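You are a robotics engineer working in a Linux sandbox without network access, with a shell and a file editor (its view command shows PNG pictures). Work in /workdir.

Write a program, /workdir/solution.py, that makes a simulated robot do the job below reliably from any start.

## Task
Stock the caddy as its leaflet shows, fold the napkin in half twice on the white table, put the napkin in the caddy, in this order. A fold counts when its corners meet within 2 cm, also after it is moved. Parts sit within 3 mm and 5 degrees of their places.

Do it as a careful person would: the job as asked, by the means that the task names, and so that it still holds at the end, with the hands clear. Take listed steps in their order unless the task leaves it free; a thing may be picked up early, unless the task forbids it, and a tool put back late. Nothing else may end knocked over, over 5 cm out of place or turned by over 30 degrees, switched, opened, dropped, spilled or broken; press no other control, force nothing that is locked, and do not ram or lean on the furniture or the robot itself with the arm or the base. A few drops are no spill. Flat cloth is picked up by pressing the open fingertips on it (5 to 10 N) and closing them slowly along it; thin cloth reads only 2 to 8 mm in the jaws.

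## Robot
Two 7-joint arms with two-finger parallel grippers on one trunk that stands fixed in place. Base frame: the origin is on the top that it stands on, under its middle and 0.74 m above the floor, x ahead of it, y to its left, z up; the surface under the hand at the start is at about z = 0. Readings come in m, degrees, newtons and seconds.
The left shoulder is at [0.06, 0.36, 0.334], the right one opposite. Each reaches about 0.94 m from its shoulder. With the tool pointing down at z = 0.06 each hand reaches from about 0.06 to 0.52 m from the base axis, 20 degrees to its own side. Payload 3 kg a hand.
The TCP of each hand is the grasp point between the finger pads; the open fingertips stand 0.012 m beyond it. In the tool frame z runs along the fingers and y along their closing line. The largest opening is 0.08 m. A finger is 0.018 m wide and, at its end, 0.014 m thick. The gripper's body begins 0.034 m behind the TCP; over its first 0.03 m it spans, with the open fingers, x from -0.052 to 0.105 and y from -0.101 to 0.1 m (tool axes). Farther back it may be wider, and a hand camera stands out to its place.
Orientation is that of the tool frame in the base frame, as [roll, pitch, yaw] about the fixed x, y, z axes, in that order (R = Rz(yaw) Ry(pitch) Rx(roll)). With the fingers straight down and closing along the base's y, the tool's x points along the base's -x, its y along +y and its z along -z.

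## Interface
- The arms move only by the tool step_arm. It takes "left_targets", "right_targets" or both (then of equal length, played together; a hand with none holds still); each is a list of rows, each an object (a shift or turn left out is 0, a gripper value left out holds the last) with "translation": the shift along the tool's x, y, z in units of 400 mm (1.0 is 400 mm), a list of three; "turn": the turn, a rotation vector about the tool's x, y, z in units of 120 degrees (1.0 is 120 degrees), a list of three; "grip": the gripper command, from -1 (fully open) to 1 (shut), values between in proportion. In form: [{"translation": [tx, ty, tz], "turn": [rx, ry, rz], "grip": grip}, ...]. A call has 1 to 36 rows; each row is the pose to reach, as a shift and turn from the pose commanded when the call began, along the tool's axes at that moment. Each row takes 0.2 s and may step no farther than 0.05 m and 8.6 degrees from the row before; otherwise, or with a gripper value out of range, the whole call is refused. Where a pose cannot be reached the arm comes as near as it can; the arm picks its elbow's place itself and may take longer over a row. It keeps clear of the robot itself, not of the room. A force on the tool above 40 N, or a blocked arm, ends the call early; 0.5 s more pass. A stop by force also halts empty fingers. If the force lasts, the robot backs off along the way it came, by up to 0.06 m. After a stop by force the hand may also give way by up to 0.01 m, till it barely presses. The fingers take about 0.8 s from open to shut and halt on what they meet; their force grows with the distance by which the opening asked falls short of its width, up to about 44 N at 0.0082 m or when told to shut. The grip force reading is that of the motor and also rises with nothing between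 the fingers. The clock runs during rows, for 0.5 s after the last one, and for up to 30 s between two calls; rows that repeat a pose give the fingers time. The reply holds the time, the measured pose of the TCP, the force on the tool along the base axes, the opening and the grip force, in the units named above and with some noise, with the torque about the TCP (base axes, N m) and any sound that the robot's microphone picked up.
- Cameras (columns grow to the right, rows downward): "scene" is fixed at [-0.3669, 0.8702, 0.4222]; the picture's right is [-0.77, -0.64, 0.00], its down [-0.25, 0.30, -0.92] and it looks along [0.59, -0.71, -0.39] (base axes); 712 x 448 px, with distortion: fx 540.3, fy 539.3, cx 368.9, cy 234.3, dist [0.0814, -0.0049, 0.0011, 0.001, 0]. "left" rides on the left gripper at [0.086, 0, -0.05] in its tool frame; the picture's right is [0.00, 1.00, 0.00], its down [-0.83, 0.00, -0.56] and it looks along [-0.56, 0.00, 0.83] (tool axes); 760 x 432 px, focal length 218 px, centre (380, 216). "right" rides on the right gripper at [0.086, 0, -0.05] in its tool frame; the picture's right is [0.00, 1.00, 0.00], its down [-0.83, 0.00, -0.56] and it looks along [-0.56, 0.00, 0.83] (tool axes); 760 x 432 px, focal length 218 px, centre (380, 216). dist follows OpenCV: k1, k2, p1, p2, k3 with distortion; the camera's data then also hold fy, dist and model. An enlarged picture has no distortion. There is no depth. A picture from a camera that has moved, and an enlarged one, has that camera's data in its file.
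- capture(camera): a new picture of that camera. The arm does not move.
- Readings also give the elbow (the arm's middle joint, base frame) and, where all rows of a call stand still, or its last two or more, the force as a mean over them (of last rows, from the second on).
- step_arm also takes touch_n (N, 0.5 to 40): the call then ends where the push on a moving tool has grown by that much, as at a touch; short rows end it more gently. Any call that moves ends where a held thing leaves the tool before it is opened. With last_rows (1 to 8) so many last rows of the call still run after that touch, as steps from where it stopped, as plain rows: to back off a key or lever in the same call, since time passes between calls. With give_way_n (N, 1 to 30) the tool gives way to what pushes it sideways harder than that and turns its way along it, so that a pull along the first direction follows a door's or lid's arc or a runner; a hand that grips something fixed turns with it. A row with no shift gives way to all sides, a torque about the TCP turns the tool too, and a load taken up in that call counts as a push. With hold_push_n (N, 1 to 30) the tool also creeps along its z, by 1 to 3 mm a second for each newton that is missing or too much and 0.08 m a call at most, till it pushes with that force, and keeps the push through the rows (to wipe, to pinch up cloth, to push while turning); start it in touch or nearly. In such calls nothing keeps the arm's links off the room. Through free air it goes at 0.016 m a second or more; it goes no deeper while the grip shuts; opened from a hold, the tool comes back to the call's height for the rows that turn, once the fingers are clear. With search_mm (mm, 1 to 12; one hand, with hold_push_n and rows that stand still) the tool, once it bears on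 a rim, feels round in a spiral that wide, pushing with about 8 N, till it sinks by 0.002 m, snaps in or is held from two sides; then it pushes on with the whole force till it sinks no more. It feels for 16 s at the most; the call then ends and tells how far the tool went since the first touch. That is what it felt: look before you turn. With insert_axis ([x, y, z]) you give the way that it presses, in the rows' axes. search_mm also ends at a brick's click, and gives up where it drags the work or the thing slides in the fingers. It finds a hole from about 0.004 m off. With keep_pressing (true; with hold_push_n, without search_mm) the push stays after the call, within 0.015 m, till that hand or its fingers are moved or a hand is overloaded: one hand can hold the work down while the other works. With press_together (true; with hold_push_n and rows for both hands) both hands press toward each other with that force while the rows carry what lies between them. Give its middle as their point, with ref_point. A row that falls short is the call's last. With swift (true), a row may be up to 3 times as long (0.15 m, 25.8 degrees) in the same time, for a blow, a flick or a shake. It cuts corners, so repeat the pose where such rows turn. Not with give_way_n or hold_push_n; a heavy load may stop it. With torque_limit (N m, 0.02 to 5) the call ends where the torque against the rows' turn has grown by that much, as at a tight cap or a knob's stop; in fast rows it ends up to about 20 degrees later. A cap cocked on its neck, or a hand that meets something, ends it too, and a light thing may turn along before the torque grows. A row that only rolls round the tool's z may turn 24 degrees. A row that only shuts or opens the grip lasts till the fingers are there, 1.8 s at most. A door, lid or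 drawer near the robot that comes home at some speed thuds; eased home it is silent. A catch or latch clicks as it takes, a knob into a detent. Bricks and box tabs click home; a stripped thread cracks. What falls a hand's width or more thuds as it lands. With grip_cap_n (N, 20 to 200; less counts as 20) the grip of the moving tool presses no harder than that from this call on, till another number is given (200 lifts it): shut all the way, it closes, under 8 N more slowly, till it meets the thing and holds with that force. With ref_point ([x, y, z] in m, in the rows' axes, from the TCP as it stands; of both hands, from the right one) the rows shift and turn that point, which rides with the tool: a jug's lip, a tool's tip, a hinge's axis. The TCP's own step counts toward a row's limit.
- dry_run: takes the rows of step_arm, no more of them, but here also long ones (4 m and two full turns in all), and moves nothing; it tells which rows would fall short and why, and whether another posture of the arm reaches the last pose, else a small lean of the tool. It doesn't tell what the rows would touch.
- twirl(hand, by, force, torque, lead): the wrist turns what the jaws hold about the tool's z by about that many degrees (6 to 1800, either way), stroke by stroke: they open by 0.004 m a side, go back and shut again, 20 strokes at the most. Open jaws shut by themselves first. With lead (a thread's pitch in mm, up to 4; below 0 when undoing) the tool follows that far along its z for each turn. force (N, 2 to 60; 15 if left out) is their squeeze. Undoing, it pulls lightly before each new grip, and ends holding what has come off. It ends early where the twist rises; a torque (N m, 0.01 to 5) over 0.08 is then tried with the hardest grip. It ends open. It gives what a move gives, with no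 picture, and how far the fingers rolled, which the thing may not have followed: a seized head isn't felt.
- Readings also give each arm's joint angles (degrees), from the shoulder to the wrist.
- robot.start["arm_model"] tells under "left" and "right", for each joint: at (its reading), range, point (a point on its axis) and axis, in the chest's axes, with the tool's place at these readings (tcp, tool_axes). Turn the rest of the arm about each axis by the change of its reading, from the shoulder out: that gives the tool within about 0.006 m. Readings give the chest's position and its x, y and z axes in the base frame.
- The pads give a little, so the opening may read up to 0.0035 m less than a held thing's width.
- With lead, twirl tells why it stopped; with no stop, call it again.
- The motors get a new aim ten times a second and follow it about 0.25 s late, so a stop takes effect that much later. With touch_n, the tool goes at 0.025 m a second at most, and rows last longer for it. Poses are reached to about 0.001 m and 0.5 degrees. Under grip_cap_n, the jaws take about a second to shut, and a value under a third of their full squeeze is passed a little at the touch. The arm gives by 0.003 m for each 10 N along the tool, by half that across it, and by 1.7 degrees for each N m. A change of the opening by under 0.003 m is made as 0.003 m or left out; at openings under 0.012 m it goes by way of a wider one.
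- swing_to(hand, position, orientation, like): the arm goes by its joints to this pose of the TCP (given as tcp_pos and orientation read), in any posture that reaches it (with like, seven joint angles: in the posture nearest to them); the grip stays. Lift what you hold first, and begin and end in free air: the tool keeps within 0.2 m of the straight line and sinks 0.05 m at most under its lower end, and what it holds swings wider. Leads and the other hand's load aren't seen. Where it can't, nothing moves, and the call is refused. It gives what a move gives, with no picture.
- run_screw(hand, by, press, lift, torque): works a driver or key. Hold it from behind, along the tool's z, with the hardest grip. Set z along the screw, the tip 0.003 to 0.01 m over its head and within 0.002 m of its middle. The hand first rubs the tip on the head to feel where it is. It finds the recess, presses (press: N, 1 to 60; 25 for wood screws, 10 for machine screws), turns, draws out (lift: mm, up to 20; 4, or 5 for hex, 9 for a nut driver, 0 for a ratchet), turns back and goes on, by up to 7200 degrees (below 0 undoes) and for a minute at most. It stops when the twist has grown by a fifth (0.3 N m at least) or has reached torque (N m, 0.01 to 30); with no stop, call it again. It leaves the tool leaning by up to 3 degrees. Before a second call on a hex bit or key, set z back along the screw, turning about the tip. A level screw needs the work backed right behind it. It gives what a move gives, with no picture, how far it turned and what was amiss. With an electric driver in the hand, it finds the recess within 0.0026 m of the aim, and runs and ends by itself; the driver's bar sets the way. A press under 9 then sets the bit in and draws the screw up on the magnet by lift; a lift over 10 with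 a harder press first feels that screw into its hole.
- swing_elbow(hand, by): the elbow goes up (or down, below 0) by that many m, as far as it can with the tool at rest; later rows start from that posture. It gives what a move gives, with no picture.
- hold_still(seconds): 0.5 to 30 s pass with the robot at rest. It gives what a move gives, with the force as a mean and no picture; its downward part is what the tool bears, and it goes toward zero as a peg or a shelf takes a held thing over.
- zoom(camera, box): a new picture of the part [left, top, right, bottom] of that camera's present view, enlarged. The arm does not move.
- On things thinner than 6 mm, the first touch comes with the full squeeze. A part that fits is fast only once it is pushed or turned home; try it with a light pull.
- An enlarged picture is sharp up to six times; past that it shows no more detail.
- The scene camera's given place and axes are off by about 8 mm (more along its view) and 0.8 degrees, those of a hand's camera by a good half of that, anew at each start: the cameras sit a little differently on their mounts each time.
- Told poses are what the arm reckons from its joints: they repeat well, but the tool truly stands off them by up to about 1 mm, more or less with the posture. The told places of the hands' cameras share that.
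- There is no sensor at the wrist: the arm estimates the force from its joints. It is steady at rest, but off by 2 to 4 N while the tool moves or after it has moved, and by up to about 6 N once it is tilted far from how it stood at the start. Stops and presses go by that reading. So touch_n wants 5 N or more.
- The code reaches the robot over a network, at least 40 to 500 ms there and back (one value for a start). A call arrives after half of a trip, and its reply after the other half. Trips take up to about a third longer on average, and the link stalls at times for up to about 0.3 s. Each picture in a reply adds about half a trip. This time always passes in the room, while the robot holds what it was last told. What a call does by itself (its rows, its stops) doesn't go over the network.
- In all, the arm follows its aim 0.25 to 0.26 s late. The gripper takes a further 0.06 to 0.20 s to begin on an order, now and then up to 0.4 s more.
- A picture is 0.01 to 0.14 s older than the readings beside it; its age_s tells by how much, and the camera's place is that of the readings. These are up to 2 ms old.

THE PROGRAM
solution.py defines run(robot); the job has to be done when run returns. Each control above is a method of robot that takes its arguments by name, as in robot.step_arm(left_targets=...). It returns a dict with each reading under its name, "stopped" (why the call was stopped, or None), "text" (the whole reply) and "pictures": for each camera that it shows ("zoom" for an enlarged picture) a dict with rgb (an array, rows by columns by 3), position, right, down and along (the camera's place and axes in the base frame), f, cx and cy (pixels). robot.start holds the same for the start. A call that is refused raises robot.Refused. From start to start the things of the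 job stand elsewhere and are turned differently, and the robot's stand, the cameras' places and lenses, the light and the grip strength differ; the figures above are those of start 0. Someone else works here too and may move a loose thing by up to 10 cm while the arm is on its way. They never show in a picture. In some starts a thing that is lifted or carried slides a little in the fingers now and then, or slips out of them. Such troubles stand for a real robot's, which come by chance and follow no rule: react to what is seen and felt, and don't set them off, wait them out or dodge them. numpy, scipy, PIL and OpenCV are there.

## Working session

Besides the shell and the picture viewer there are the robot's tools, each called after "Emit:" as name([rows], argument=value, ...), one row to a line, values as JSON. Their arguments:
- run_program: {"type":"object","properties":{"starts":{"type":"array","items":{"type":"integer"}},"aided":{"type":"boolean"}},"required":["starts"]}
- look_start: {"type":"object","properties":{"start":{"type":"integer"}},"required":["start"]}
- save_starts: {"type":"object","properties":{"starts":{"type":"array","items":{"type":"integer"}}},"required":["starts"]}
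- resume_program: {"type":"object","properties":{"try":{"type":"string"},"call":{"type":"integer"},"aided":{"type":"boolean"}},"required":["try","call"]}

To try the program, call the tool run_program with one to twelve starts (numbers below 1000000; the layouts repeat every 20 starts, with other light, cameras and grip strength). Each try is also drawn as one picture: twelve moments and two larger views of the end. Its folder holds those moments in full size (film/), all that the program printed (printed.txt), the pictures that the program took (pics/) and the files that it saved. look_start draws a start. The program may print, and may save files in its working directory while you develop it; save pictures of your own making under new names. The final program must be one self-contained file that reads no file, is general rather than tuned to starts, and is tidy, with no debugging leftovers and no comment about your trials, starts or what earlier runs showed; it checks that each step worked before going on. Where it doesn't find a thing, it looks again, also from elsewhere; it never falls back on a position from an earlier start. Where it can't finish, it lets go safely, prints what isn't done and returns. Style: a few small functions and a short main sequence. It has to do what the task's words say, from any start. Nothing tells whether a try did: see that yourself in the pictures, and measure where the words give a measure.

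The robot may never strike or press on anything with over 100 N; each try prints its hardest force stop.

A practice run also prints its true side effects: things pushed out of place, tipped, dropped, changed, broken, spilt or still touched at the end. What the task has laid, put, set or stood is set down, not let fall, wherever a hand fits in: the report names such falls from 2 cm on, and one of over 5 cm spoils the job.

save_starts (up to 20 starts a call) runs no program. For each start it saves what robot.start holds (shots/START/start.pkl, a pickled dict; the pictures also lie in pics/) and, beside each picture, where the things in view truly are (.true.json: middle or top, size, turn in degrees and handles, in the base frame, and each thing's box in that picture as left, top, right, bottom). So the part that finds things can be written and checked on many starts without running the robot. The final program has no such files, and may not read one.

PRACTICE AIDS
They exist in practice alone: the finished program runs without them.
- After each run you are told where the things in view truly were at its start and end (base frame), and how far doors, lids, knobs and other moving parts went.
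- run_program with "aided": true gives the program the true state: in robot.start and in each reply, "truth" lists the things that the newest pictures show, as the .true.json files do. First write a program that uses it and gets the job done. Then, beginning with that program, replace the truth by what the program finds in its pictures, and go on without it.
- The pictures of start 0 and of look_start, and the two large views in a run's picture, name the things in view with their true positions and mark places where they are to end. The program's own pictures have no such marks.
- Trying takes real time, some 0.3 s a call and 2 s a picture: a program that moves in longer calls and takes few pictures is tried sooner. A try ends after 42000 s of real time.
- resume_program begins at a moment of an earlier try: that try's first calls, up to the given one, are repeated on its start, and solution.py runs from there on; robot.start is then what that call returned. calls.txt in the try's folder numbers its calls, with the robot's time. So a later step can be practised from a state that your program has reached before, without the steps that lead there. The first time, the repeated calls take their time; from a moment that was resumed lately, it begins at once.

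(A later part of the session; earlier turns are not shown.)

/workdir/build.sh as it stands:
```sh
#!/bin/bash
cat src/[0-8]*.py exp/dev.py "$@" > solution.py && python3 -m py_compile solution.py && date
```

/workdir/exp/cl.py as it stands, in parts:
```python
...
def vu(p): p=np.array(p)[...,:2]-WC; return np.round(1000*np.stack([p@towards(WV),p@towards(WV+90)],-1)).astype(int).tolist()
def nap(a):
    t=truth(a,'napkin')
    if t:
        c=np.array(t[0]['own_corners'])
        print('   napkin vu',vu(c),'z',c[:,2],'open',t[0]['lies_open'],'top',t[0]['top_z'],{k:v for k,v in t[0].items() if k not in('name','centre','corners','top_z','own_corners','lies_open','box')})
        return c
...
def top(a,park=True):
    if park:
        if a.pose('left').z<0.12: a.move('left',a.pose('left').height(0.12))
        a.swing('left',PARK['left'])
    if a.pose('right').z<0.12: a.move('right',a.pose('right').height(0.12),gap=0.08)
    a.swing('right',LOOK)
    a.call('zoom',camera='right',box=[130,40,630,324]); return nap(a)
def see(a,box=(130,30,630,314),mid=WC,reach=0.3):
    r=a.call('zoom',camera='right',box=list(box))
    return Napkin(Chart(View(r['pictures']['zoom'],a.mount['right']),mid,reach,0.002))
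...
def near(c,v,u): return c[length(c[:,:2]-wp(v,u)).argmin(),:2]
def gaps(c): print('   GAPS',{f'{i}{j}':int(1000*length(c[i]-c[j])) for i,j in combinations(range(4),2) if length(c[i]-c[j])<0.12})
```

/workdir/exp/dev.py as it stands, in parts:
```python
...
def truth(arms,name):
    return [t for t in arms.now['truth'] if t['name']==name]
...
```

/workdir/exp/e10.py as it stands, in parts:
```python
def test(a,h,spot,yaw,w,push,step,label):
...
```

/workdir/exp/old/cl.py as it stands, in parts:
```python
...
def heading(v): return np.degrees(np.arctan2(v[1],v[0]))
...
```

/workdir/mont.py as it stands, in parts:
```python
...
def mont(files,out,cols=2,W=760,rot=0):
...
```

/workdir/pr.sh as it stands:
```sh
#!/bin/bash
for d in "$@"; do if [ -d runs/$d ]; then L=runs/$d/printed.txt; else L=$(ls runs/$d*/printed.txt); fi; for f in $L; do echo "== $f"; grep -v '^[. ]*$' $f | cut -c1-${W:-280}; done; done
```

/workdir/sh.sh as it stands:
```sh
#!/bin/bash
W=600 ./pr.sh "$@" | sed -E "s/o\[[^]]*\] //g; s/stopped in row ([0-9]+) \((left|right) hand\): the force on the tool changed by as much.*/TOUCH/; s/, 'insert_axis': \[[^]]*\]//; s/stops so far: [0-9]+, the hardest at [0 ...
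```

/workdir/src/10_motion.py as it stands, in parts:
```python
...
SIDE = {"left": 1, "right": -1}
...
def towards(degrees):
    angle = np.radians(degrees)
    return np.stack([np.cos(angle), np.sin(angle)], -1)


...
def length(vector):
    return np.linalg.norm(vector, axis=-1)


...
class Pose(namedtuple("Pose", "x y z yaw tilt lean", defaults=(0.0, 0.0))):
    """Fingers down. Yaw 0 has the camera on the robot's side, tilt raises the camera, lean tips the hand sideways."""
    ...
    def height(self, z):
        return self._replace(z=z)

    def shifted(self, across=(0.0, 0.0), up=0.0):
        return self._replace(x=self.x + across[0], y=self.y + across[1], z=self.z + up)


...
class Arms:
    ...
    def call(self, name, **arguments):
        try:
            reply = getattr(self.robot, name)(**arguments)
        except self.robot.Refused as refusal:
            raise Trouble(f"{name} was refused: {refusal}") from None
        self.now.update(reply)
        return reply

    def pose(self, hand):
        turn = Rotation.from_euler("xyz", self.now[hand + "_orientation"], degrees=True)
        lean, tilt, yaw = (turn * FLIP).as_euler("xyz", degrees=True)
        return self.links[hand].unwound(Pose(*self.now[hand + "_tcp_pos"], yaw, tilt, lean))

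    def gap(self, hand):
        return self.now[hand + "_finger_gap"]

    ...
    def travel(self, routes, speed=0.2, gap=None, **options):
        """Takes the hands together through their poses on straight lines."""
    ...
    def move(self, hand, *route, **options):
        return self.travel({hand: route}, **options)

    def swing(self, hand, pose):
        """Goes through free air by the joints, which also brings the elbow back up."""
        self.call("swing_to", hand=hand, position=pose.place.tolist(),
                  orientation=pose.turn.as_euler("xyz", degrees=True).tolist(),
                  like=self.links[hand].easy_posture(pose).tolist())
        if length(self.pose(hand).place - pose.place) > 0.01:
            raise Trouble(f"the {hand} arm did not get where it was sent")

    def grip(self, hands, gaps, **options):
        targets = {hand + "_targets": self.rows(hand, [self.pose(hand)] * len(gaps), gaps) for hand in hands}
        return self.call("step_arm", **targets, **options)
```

Emit:
resume_program(try="008_start3", call=32, aided=true)

```text
start 3: the program ran to its end; ended at 184 s after 44 calls; force stops 1, the hardest at 49 N; side effects: tc napkin is still touched; picture: runs/010_start3/film.png
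truly, at the start (base frame, m): white salt shaker middle [0.402, -0.447, 0.04], turned 90.0 degrees; black pepper shaker middle [0.402, -0.52, 0.04], turned 90.0 degrees; hot sauce bottle middle [0.402, -0.593, 0.064], turned -90.0 degrees; honey pot middle [0.328, -0.56, 0.031], turned 90.0 degrees; honey pot lid middle [0.328, -0.48, 0.021], turned 90.0 degrees; steel shaker cap middle [0.254, -0.447, 0.014], turned 90.0 degrees; steel shaker cap middle [0.254, -0.52, 0.014], turned 90.0 degrees; black sauce cap middle [0.254, -0.593, 0.015], turned 90.0 degrees; napkin middle [0.411, -0.239, 0.024], its own corners [[0.363, -0.354, 0.004], [0.411, -0.261, 0.001], [0.502, -0.132, 0.001], [0.342, -0.228, 0.006]], 22% lying open; white table top [0.365, -0.085, 0.0], turned -90.0 degrees; caddy top [0.328, -0.52, 0.006], turned -90.0 degrees; wooden table caddy middle [0.357, -0.52, 0.011], turned -90.0 degrees; leaflet middle [0.643, 0.222, 0.133], turned -90.0 degrees
truly, at the end (base frame, m): white salt shaker middle [0.402, -0.447, 0.04], turned 90.0 degrees; black pepper shaker middle [0.402, -0.52, 0.04], turned 90.0 degrees; hot sauce bottle middle [0.402, -0.593, 0.064], turned -90.0 degrees; honey pot middle [0.328, -0.56, 0.031], turned 90.0 degrees; honey pot lid middle [0.328, -0.48, 0.021], turned 90.0 degrees; steel shaker cap middle [0.254, -0.447, 0.014], turned 90.0 degrees; steel shaker cap middle [0.254, -0.52, 0.014], turned 90.0 degrees; black sauce cap middle [0.254, -0.593, 0.015], turned 90.0 degrees; napkin middle [0.426, -0.155, 0.003], its own corners [[0.436, -0.38, 0.012], [0.637, -0.151, 0.001], [0.446, 0.07, 0.005], [0.205, -0.15, 0.001]], 87% lying open; caddy top [0.328, -0.52, 0.006], turned -90.0 degrees; blue shorts middle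 [0.334, 0.352, 0.04], its own corners (two of the hem, then the upper outer ends) [[0.391, 0.168, 0.034], [0.407, 0.186, 0.042], [0.487, 0.3, 0.033], [0.487, 0.289, 0.042]], the middle of its top edge [0.495, 0.479, 0.048], 33% lying open; folded beige shorts middle [0.346, 0.325, 0.024], turned -89.0 degrees; folded grey shorts middle [0.338, 0.322, 0.008], turned -91.0 degrees; leaflet middle [0.643, 0.222, 0.133], turned -90.0 degrees; wooden table caddy middle [0.357, -0.52, 0.011], turned -90.0 degrees
```

Emit:
resume_program(try="008_start2", call=32, aided=true)

```text
start 2: the program ran to its end; ended at 183 s after 44 calls; force stops 1, the hardest at 50 N; side effects: tc napkin is still touched; picture: runs/011_start2/film.png
truly, at the start (base frame, m): white salt shaker middle [0.402, -0.447, 0.04], turned 90.0 degrees; black pepper shaker middle [0.402, -0.52, 0.04], turned 90.0 degrees; hot sauce bottle middle [0.402, -0.593, 0.064], turned -90.0 degrees; honey pot middle [0.328, -0.56, 0.031], turned 90.0 degrees; honey pot lid middle [0.328, -0.48, 0.021], turned 90.0 degrees; steel shaker cap middle [0.254, -0.447, 0.014], turned 90.0 degrees; steel shaker cap middle [0.254, -0.52, 0.014], turned 90.0 degrees; black sauce cap middle [0.254, -0.593, 0.015], turned 90.0 degrees; napkin middle [0.411, -0.239, 0.024], its own corners [[0.364, -0.354, 0.004], [0.411, -0.261, 0.001], [0.502, -0.132, 0.001], [0.342, -0.228, 0.006]], 22% lying open; white table top [0.365, -0.085, 0.0], turned -90.0 degrees; caddy top [0.328, -0.52, 0.006], turned -90.0 degrees; wooden table caddy middle [0.357, -0.52, 0.011], turned -90.0 degrees; leaflet middle [0.632, 0.228, 0.133], turned -94.0 degrees
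truly, at the end (base frame, m): white salt shaker middle [0.402, -0.447, 0.04], turned 90.0 degrees; black pepper shaker middle [0.402, -0.52, 0.04], turned 90.0 degrees; hot sauce bottle middle [0.402, -0.593, 0.064], turned -90.0 degrees; black sauce cap middle [0.254, -0.593, 0.015], turned 90.0 degrees; napkin middle [0.412, -0.16, 0.003], its own corners [[0.415, -0.388, 0.001], [0.608, -0.2, 0.004], [0.449, 0.066, 0.007], [0.194, -0.141, 0.001]], 87% lying open; blue shorts middle [0.334, 0.352, 0.04], its own corners (two of the hem, then the upper outer ends) [[0.391, 0.168, 0.034], [0.407, 0.186, 0.042], [0.487, 0.3, 0.033], [0.487, 0.289, 0.042]], the middle of its top edge [0.495, 0.48, 0.048], 33% lying open; folded beige shorts middle [0.346, 0.325, 0.024], turned -89.0 degrees; wooden table caddy middle [0.357, -0.52, 0.011], turned -90.0 degrees; folded grey shorts middle [0.338, 0.322, 0.008], turned -91.0 degrees; leaflet middle [0.632, 0.228, 0.133], turned -94.0 degrees
```

```bash
cd /workdir; ./sh.sh 010 011 | grep -v napkin
```

```text
== runs/010_start3/printed.txt
inner w 0.02 push 5 step 0.0035 | f0 0.3 dt 4.2 z 0.0135 F 1.5 gap 0.0 33.5 
inner w 0.02 push 9 step 0.0035 | f0 0.7 dt 2.2 z 0.0134 F 0.9 gap 0.0161 0.0 stopped in row 6 (right hand): the force on the tool passed its limit 
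inner w 0.03 push 5 step 0.0035 | f0 0.3 dt 9.2 z 0.0136 F 4.1 gap 0.0 34.5 
inner w 0.03 push 9 step 0.0035 | f0 0.8 dt 3.9 z 0.0135 F 9.6 gap 0.0016 24.5 
inner w 0.045 push 5 step 0.0035 | f0 -0.7 dt 4.9 z 0.0135 F 4.6 gap 0.0018 27.7 
inner w 0.045 push 9 step 0.0035 | f0 0.3 dt 9.5 z 0.0136 F 8.5 gap 0.0021 16.8 
inner w 0.03 push 8 step 0.006 | f0 0.9 dt 3.9 z 0.0131 F 17.4 gap 0.0 27.6 
edge w 0.03 push 5 step 0.0035 | f0 0.1 dt 4.9 z 0.0133 F 7.1 gap 0.0 34.3 
edge w 0.03 push 9 step 0.0035 | f0 -0.2 dt 8.9 z 0.0137 F 9.0 gap 0.0 34.2 
edge w 0.045 push 9 step 0.0035 | f0 0.5 dt 11.2 z 0.0134 F 8.9 gap 0.0021 22.0 
real 564.3093392848969 12:52:06
== runs/011_start2/printed.txt
inner w 0.02 push 5 step 0.0035 | f0 2.1 dt 3.7 z 0.0136 F 2.3 gap 0.0 18.9 
inner w 0.02 push 9 step 0.0035 | f0 2.0 dt 2.4 z 0.0138 F 1.9 gap 0.013 0.0 stopped in row 7 (right hand): the force on the tool passed its limit 
inner w 0.03 push 5 step 0.0035 | f0 1.3 dt 4.7 z 0.0133 F 3.5 gap 0.0 19.4 
inner w 0.03 push 9 step 0.0035 | f0 1.2 dt 5.5 z 0.0133 F 11.4 gap 0.0018 25.0 
inner w 0.045 push 5 step 0.0035 | f0 1.8 dt 7.1 z 0.0137 F 5.7 gap 0.0018 25.4 
inner w 0.045 push 9 step 0.0035 | f0 0.8 dt 4.7 z 0.0132 F 8.6 gap 0.0018 17.9 
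inner w 0.03 push 8 step 0.006 | f0 2.0 dt 8.1 z 0.0135 F 17.6 gap 0.0 13.5 
edge w 0.03 push 5 step 0.0035 | f0 1.4 dt 5.7 z 0.0135 F 5.1 gap 0.0 19.7 
edge w 0.03 push 9 step 0.0035 | f0 0.5 dt 4.4 z 0.0137 F 8.4 gap 0.0108 23.8 
edge w 0.045 push 9 step 0.0035 | f0 0.8 dt 7.7 z 0.0137 F 8.6 gap 0.0014 25.3 
real 465.3799104690552 13:09:12
```

```bash
cd /workdir
rm -f view/m.jpg; python3 - <<'E'
import glob,mont
z=sorted(glob.glob('runs/010_start3/pics/*zoom.png'))[-10:]
y=sorted(glob.glob('runs/011_start2/pics/*zoom.png'))[-10:]
mont.mont([z[2],z[4],z[7],z[8],z[9],y[7],y[8],y[9],y[5]],'view/m.jpg',3,460)
E
```

```text
(no output)
```

View /workdir/view/m.jpg

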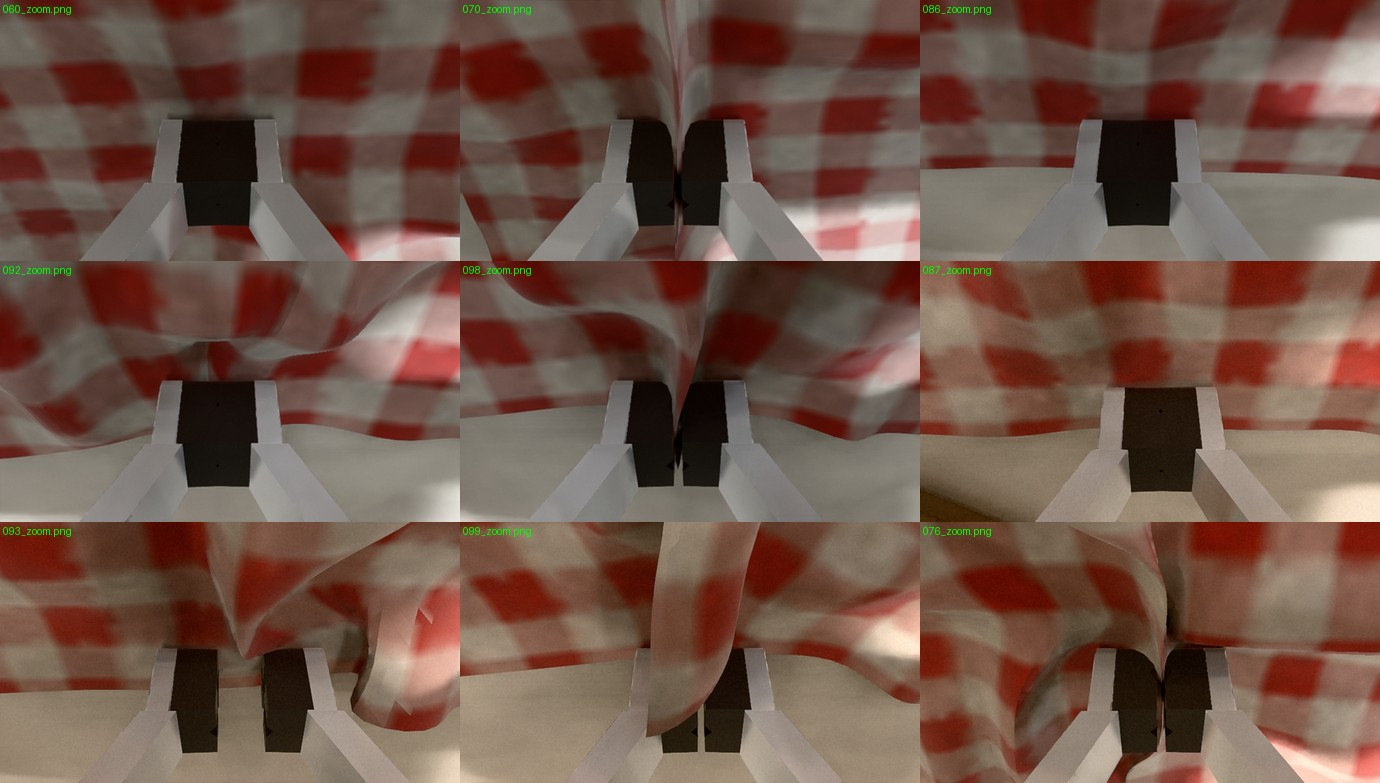

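```bash
cd /workdir && cat >> exp/cl.py <<'E'
def nip(a,g,w=0.05,push=8,hi=0.08):
    a.travel({h:[p.height(hi),p.height(0.019)] for h,p in g.items()},gap=w)
    a.grip(list(g),[w]*5+list(np.linspace(w,0,int(round(w/0.0035))+1)[1:]),hold_push_n=push)
def draglay(a,h,d,drop,run,z1=0.02):
    p=a.pose(h)
    return [p.height(drop+0.03).shifted(-0.02*d),p.height(drop+0.03).shifted((run-drop-0.05)*d),p.height(drop-0.02).shifted((run-drop+0.02)*d),p.height(0.035).shifted((run-0.025)*d),p.height(z1).shifted(run*d)]
E
cat > exp/e11.py <<'E'
def main(a):
    c=nap(a)
    q={k:near(c,k[0]*.16,k[1]*.16) for k in product((1,-1),repeat=2)}
    n=see(a)
    m={h:(q[1,k]+q[-1,k])/2 for h,k in SIDE.items()}
    U=m['left']-m['right'];U/=length(U);y=heading(U);V=towards(y-90)
    g={h:Pose(*(m[h]-SIDE[h]*0.022*U),0,y-180) for h in SIDE}
    a.swing('right',g['right'].height(0.14)); a.swing('left',g['left'].height(0.14))
    nip(a,g)
    for h in SIDE: a.call('capture',camera=h)
    nap(a)
    a.travel({h:draglay(a,h,V,0.15,0.09) for h in SIDE},speed=0.12)
    a.grip(SIDE,[0.04])
    c=top(a); gaps(c)
    n=see(a)
    o=np.array(truth(a,'napkin')[0]['corners']); print('outline',vu(o))
    g={'right':Pose(*o[:,:2].mean(0),0,y-90)}
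    a.swing('right',g['right'].height(0.14))
    nip(a,g,0.06)
    a.call('capture',camera='right'); nap(a)
    r=draglay(a,'right',U,0.15,0.06,0.024)
    a.move('right',r[0],speed=0.12); a.call('zoom',camera='scene',box=[300,60,560,224]); nap(a)
    a.move('right',*r[1:],speed=0.12)
    a.grip(['right'],[0.04])
    c=top(a,False); gaps(c)
E
./build.sh exp/cl.py exp/e11.py
```

```text
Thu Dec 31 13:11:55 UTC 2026
```

Emit:
resume_program(try="008_start3", call=32, aided=true)

```text
start 3: the program ran to its end; ended at 131 s after 26 calls; force stops 0; side effects: none; picture: runs/012_start3/film.png
truly, at the start (base frame, m): white salt shaker middle [0.402, -0.447, 0.04], turned 90.0 degrees; black pepper shaker middle [0.402, -0.52, 0.04], turned 90.0 degrees; hot sauce bottle middle [0.402, -0.593, 0.064], turned -90.0 degrees; honey pot middle [0.328, -0.56, 0.031], turned 90.0 degrees; honey pot lid middle [0.328, -0.48, 0.021], turned 90.0 degrees; steel shaker cap middle [0.254, -0.447, 0.014], turned 90.0 degrees; steel shaker cap middle [0.254, -0.52, 0.014], turned 90.0 degrees; black sauce cap middle [0.254, -0.593, 0.015], turned 90.0 degrees; napkin middle [0.411, -0.239, 0.024], its own corners [[0.363, -0.354, 0.004], [0.411, -0.261, 0.001], [0.502, -0.132, 0.001], [0.342, -0.228, 0.006]], 22% lying open; white table top [0.365, -0.085, 0.0], turned -90.0 degrees; caddy top [0.328, -0.52, 0.006], turned -90.0 degrees; wooden table caddy middle [0.357, -0.52, 0.011], turned -90.0 degrees; leaflet middle [0.643, 0.222, 0.133], turned -90.0 degrees
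truly, at the end (base frame, m): white salt shaker middle [0.402, -0.447, 0.04], turned 90.0 degrees; black pepper shaker middle [0.402, -0.52, 0.04], turned 90.0 degrees; hot sauce bottle middle [0.402, -0.593, 0.064], turned -90.0 degrees; honey pot middle [0.328, -0.56, 0.031], turned 90.0 degrees; honey pot lid middle [0.328, -0.48, 0.021], turned 90.0 degrees; steel shaker cap middle [0.254, -0.447, 0.014], turned 90.0 degrees; steel shaker cap middle [0.254, -0.52, 0.014], turned 90.0 degrees; black sauce cap middle [0.254, -0.593, 0.015], turned 90.0 degrees; napkin middle [0.422, -0.176, 0.013], its own corners [[0.447, -0.302, 0.011], [0.536, -0.178, 0.001], [0.534, -0.19, 0.001], [0.386, -0.195, 0.001]], 26% lying open; white table top [0.365, -0.085, 0.0], turned -90.0 degrees; caddy top [0.328, -0.52, 0.006], turned -90.0 degrees; blue shorts middle [0.334, 0.352, 0.04], its own corners (two of the hem, then the upper outer ends) [[0.391, 0.168, 0.034], [0.407, 0.186, 0.042], [0.487, 0.3, 0.033], [0.487, 0.289, 0.042]], the middle of its top edge [0.495, 0.479, 0.048], 33% lying open; folded beige shorts middle [0.346, 0.325, 0.024], turned -89.0 degrees; folded grey shorts middle [0.338, 0.322, 0.008], turned -91.0 degrees; leaflet middle [0.643, 0.222, 0.133], turned -90.0 degrees
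```

```bash
cd /workdir; ./sh.sh 012 | grep -E "napkin|GAPS|hold_push|EXC|real|outline" | sed -E "s/F\[[^]]*\]//g; s/ +/ /g"; rm -f view/m.jpg; python3 - <<'E'
import glob,mont
z=sorted(glob.glob('runs/012_start3/pics/*.png')); print(z[-9:])
z=z[-7:]; z.pop(3)
mont.mont(z,'view/m.jpg',2,640)
E
```

```text
 napkin vu [[-133, -197], [177, -160], [166, 156], [-150, 134]] z [0.011 0.001 0.006 0.001] open 0.92 top 0.023 {}
#5 t=89.7 l [ 0.3178 -0.0518 0.0145] [-47 0 0] g0.0046/0.1 r [ 0.5083 -0.2553 0.0138] [-48 0 0] g0.0041/0.1 {'hold_push_n': 8} stopped in row 18 (right hand): the held thing left the tool; the commanded pose is no
 napkin vu [[-116, -196], [174, -167], [152, 161], [-137, 134]] z [0.012 0.001 0.004 0.001] open 0.87 top 0.021 {}
 napkin vu [[-107, -193], [140, -168], [120, 155], [-126, 137]] z [0.012 0.001 0.004 0.001] open 0.74 top 0.022 {}
 GAPS {}
outline [[-126, 137], [-107, -193], [140, -168], [120, 155]]
#18 t=116.6 r [ 0.4074 -0.1587 0.0142] [43 0 0] g0.0018/25.0 {'hold_push_n': 8} 
 napkin vu [[-90, -184], [116, -163], [102, 144], [-110, 127]] z [0.016 0.001 0.005 0.001] open 0.62 top 0.028 {}
 napkin vu [[-59, -133], [76, -71], [91, -25], [-49, 50]] z [0.005 0.001 0.001 0.001] open 0.18 top 0.181 {}
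 napkin vu [[-54, -153], [94, -115], [85, -123], [-32, -32]] z [0.011 0.001 0.001 0.001] open 0.26 top 0.045 {}
 GAPS {'12': 12}
real 275.6719048023224 13:16:53
['runs/012_start3/pics/045_zoom.png', 'runs/012_start3/pics/046_zoom.png', 'runs/012_start3/pics/053_left.png', 'runs/012_start3/pics/054_right.png', 'runs/012_start3/pics/063_zoom.png', 'runs/012_start3/pics/064_zoom.png', 'runs/012_start3/pics/070_right.png', 'runs/012_start3/pics/072_zoom.png', 'runs/012_start3/pics/078_zoom.png']
```

View /workdir/view/m.jpg

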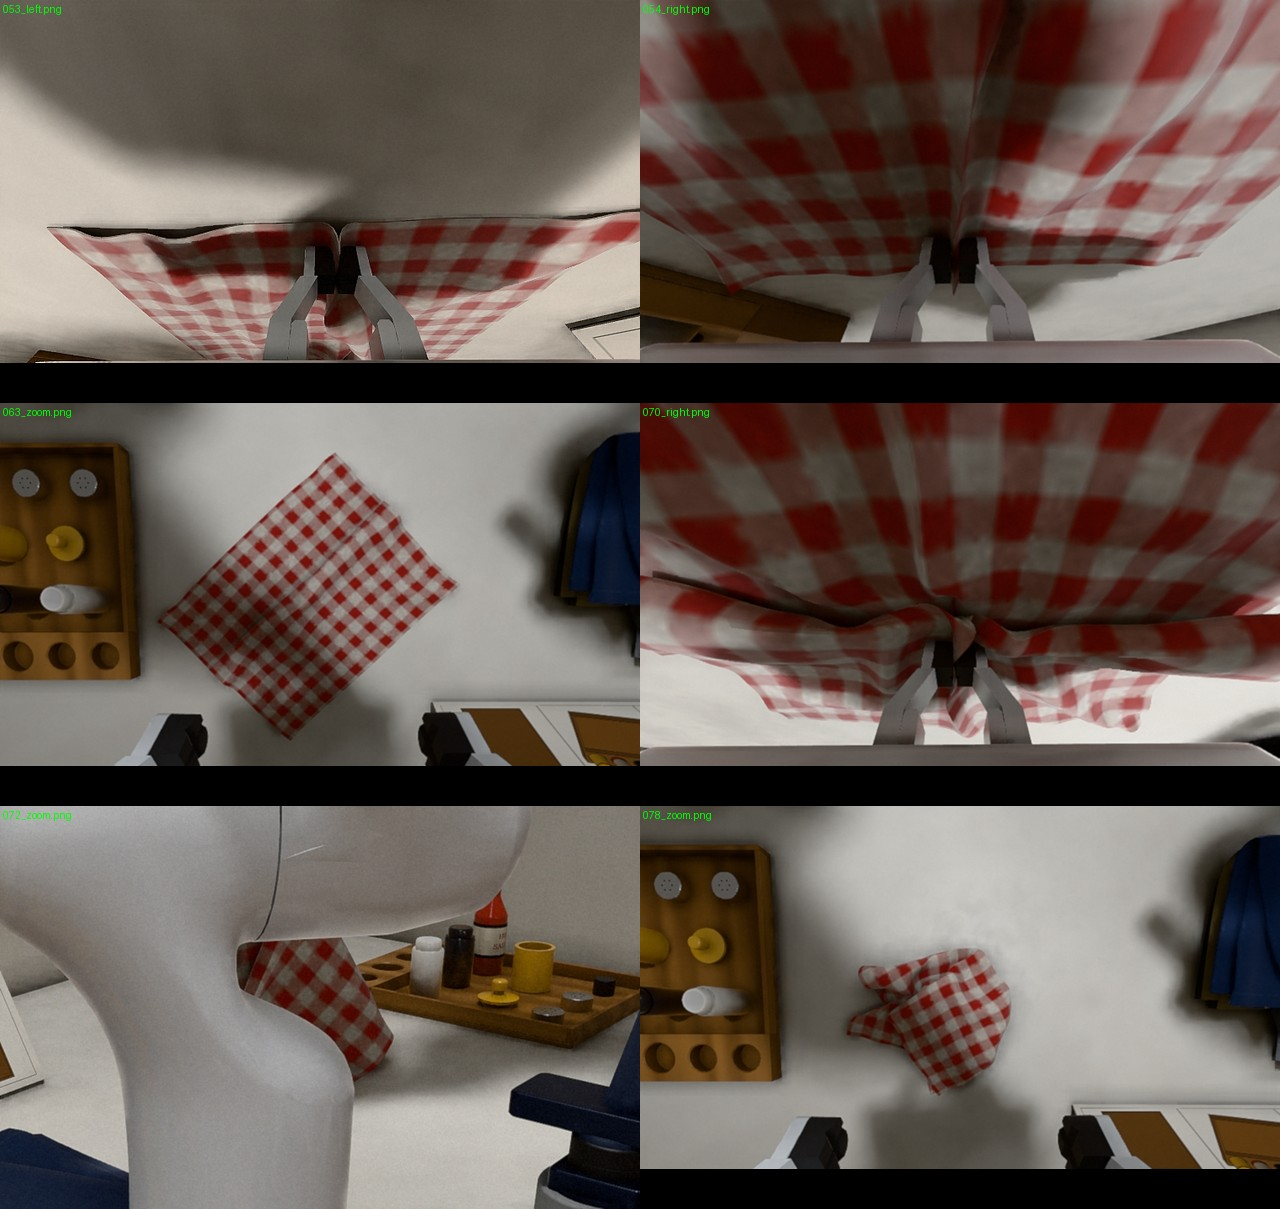

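```bash
cd /workdir
cat >> exp/cl.py <<'E'
def nip(a,g,w=0.05,push=8,hi=0.08):
    a.travel({h:[p.height(hi),p.height(0.019)] for h,p in g.items()},gap=w)
    wait=5
    for _ in range(5):
        r=a.grip(list(g),[w]*wait+list(np.linspace(w,0,max(1,int(w/0.0034))+1)[1:]),hold_push_n=push)
        if not r['stopped']: break
        w=min(a.gap(h) for h in g); wait=0
    return all(a.gap(h)>0.001 for h in g)
E
./build.sh exp/cl.py exp/e11.py
```

```text
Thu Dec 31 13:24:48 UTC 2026
```

Emit:
resume_program(try="008_start3", call=32, aided=true)

```text
start 3: the program ran to its end; ended at 132 s after 26 calls; force stops 0; side effects: none; picture: runs/013_start3/film.png
truly, at the start (base frame, m): white salt shaker middle [0.402, -0.447, 0.04], turned 90.0 degrees; black pepper shaker middle [0.402, -0.52, 0.04], turned 90.0 degrees; hot sauce bottle middle [0.402, -0.593, 0.064], turned -90.0 degrees; honey pot middle [0.328, -0.56, 0.031], turned 90.0 degrees; honey pot lid middle [0.328, -0.48, 0.021], turned 90.0 degrees; steel shaker cap middle [0.254, -0.447, 0.014], turned 90.0 degrees; steel shaker cap middle [0.254, -0.52, 0.014], turned 90.0 degrees; black sauce cap middle [0.254, -0.593, 0.015], turned 90.0 degrees; napkin middle [0.411, -0.239, 0.024], its own corners [[0.363, -0.354, 0.004], [0.411, -0.261, 0.001], [0.502, -0.132, 0.001], [0.342, -0.228, 0.006]], 22% lying open; white table top [0.365, -0.085, 0.0], turned -90.0 degrees; caddy top [0.328, -0.52, 0.006], turned -90.0 degrees; wooden table caddy middle [0.357, -0.52, 0.011], turned -90.0 degrees; leaflet middle [0.643, 0.222, 0.133], turned -90.0 degrees
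truly, at the end (base frame, m): white salt shaker middle [0.402, -0.447, 0.04], turned 90.0 degrees; black pepper shaker middle [0.402, -0.52, 0.04], turned 90.0 degrees; hot sauce bottle middle [0.402, -0.593, 0.064], turned -90.0 degrees; honey pot middle [0.328, -0.56, 0.031], turned 90.0 degrees; honey pot lid middle [0.328, -0.48, 0.021], turned 90.0 degrees; steel shaker cap middle [0.254, -0.447, 0.014], turned 90.0 degrees; steel shaker cap middle [0.254, -0.52, 0.014], turned 90.0 degrees; black sauce cap middle [0.254, -0.593, 0.015], turned 90.0 degrees; napkin middle [0.428, -0.146, 0.01], its own corners [[0.424, -0.266, 0.009], [0.432, -0.257, 0.001], [0.43, -0.258, 0.001], [0.431, -0.232, 0.001]], 25% lying open; white table top [0.365, -0.085, 0.0], turned -90.0 degrees; caddy top [0.328, -0.52, 0.006], turned -90.0 degrees; blue shorts middle [0.334, 0.352, 0.04], its own corners (two of the hem, then the upper outer ends) [[0.391, 0.168, 0.034], [0.407, 0.186, 0.042], [0.487, 0.3, 0.033], [0.487, 0.289, 0.042]], the middle of its top edge [0.495, 0.479, 0.048], 33% lying open; folded beige shorts middle [0.346, 0.325, 0.024], turned -89.0 degrees; folded grey shorts middle [0.338, 0.322, 0.008], turned -91.0 degrees; leaflet middle [0.643, 0.222, 0.133], turned -90.0 degrees
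```

```bash
cd /workdir; cat > cs.sh <<'E'
#!/bin/bash
C=400 ./sh.sh "$@" | grep -E -v "^#" --line-buffered -c >/dev/null
C=400 ./sh.sh "$@" | awk '!/^#/ || /hold_push|stopped|reach/' | sed -E "s/F\[[^]]*\]//g; s/ +/ /g; s/\{\}//; s/\{'hold_push_n': ([0-9]+)\}/P\1/; s/; the commanded.*//; s/np.float64//g" | cut -c1-${X:-200}
E
chmod +x cs.sh; ./cs.sh 013; rm -f view/m.jpg; python3 - <<'E'
import glob,mont
z=sorted(glob.glob('runs/013_start3/pics/*.png'))
mont.mont(z[-4:],'view/m.jpg',2,600)
E
```

```text
== runs/013_start3/printed.txt
 napkin vu [[-133, -197], [177, -160], [166, 156], [-150, 134]] z [0.011 0.001 0.006 0.001] open 0.92 top 0.023 
#5 t=90.2 l [ 0.3177 -0.0517 0.0142] [-48 0 0] g0.0021/44.3 r [ 0.5081 -0.2555 0.0136] [-48 0 0] g0.0021/44.3 P8 
 napkin vu [[-116, -197], [173, -167], [150, 163], [-133, 135]] z [0.012 0.001 0.004 0.001] open 0.86 top 0.021 
 napkin vu [[-37, -190], [-37, -179], [-50, 153], [-50, 143]] z [0.011 0.001 0.001 0.001] open 0.51 top 0.015 
 GAPS {'01': 14, '23': 9}
outline [[-50, 153], [-37, -190], [124, -177], [109, 152]]
#18 t=117.8 r [ 0.4286 -0.1388 0.0145] [43 0 0] g0.0025/43.8 P8 
 napkin vu [[-35, -173], [-37, -165], [-43, 132], [-38, 114]] z [0.012 0.001 0.001 0.004] open 0.43 top 0.026 
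 napkin vu [[-50, -53], [-35, -40], [-37, -20], [-15, -23]] z [0.017 0.013 0.009 0.017] open 0.08 top 0.182 
 napkin vu [[-49, -111], [-37, -109], [-39, -108], [-21, -89]] z [0.009 0.001 0.001 0.001] open 0.25 top 0.035 
 GAPS {'01': 14, '02': 12, '03': 35, '12': 2, '13': 25, '23': 26}
real 367.1084318161011 13:31:20
```

View /workdir/view/m.jpg

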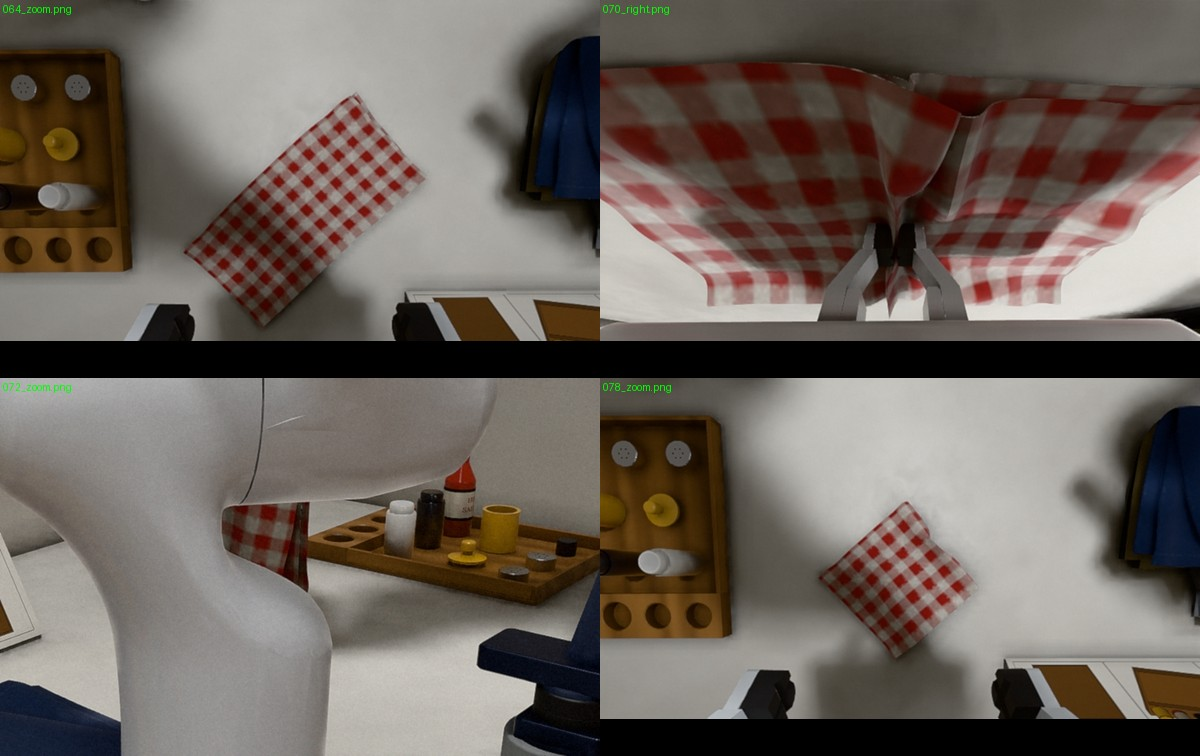

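```bash
cd /workdir
rm -f view/m.jpg; python3 - <<'E'
import glob,mont
z=sorted(glob.glob('runs/007_start1/pics/*zoom.png'))
print(len(z))
mont.mont([z[i] for i in (0,1,3,6,7,9,10,12,13,15,16,19,21,22,23)],'view/m.jpg',3,500)
E
```

```text
24
```

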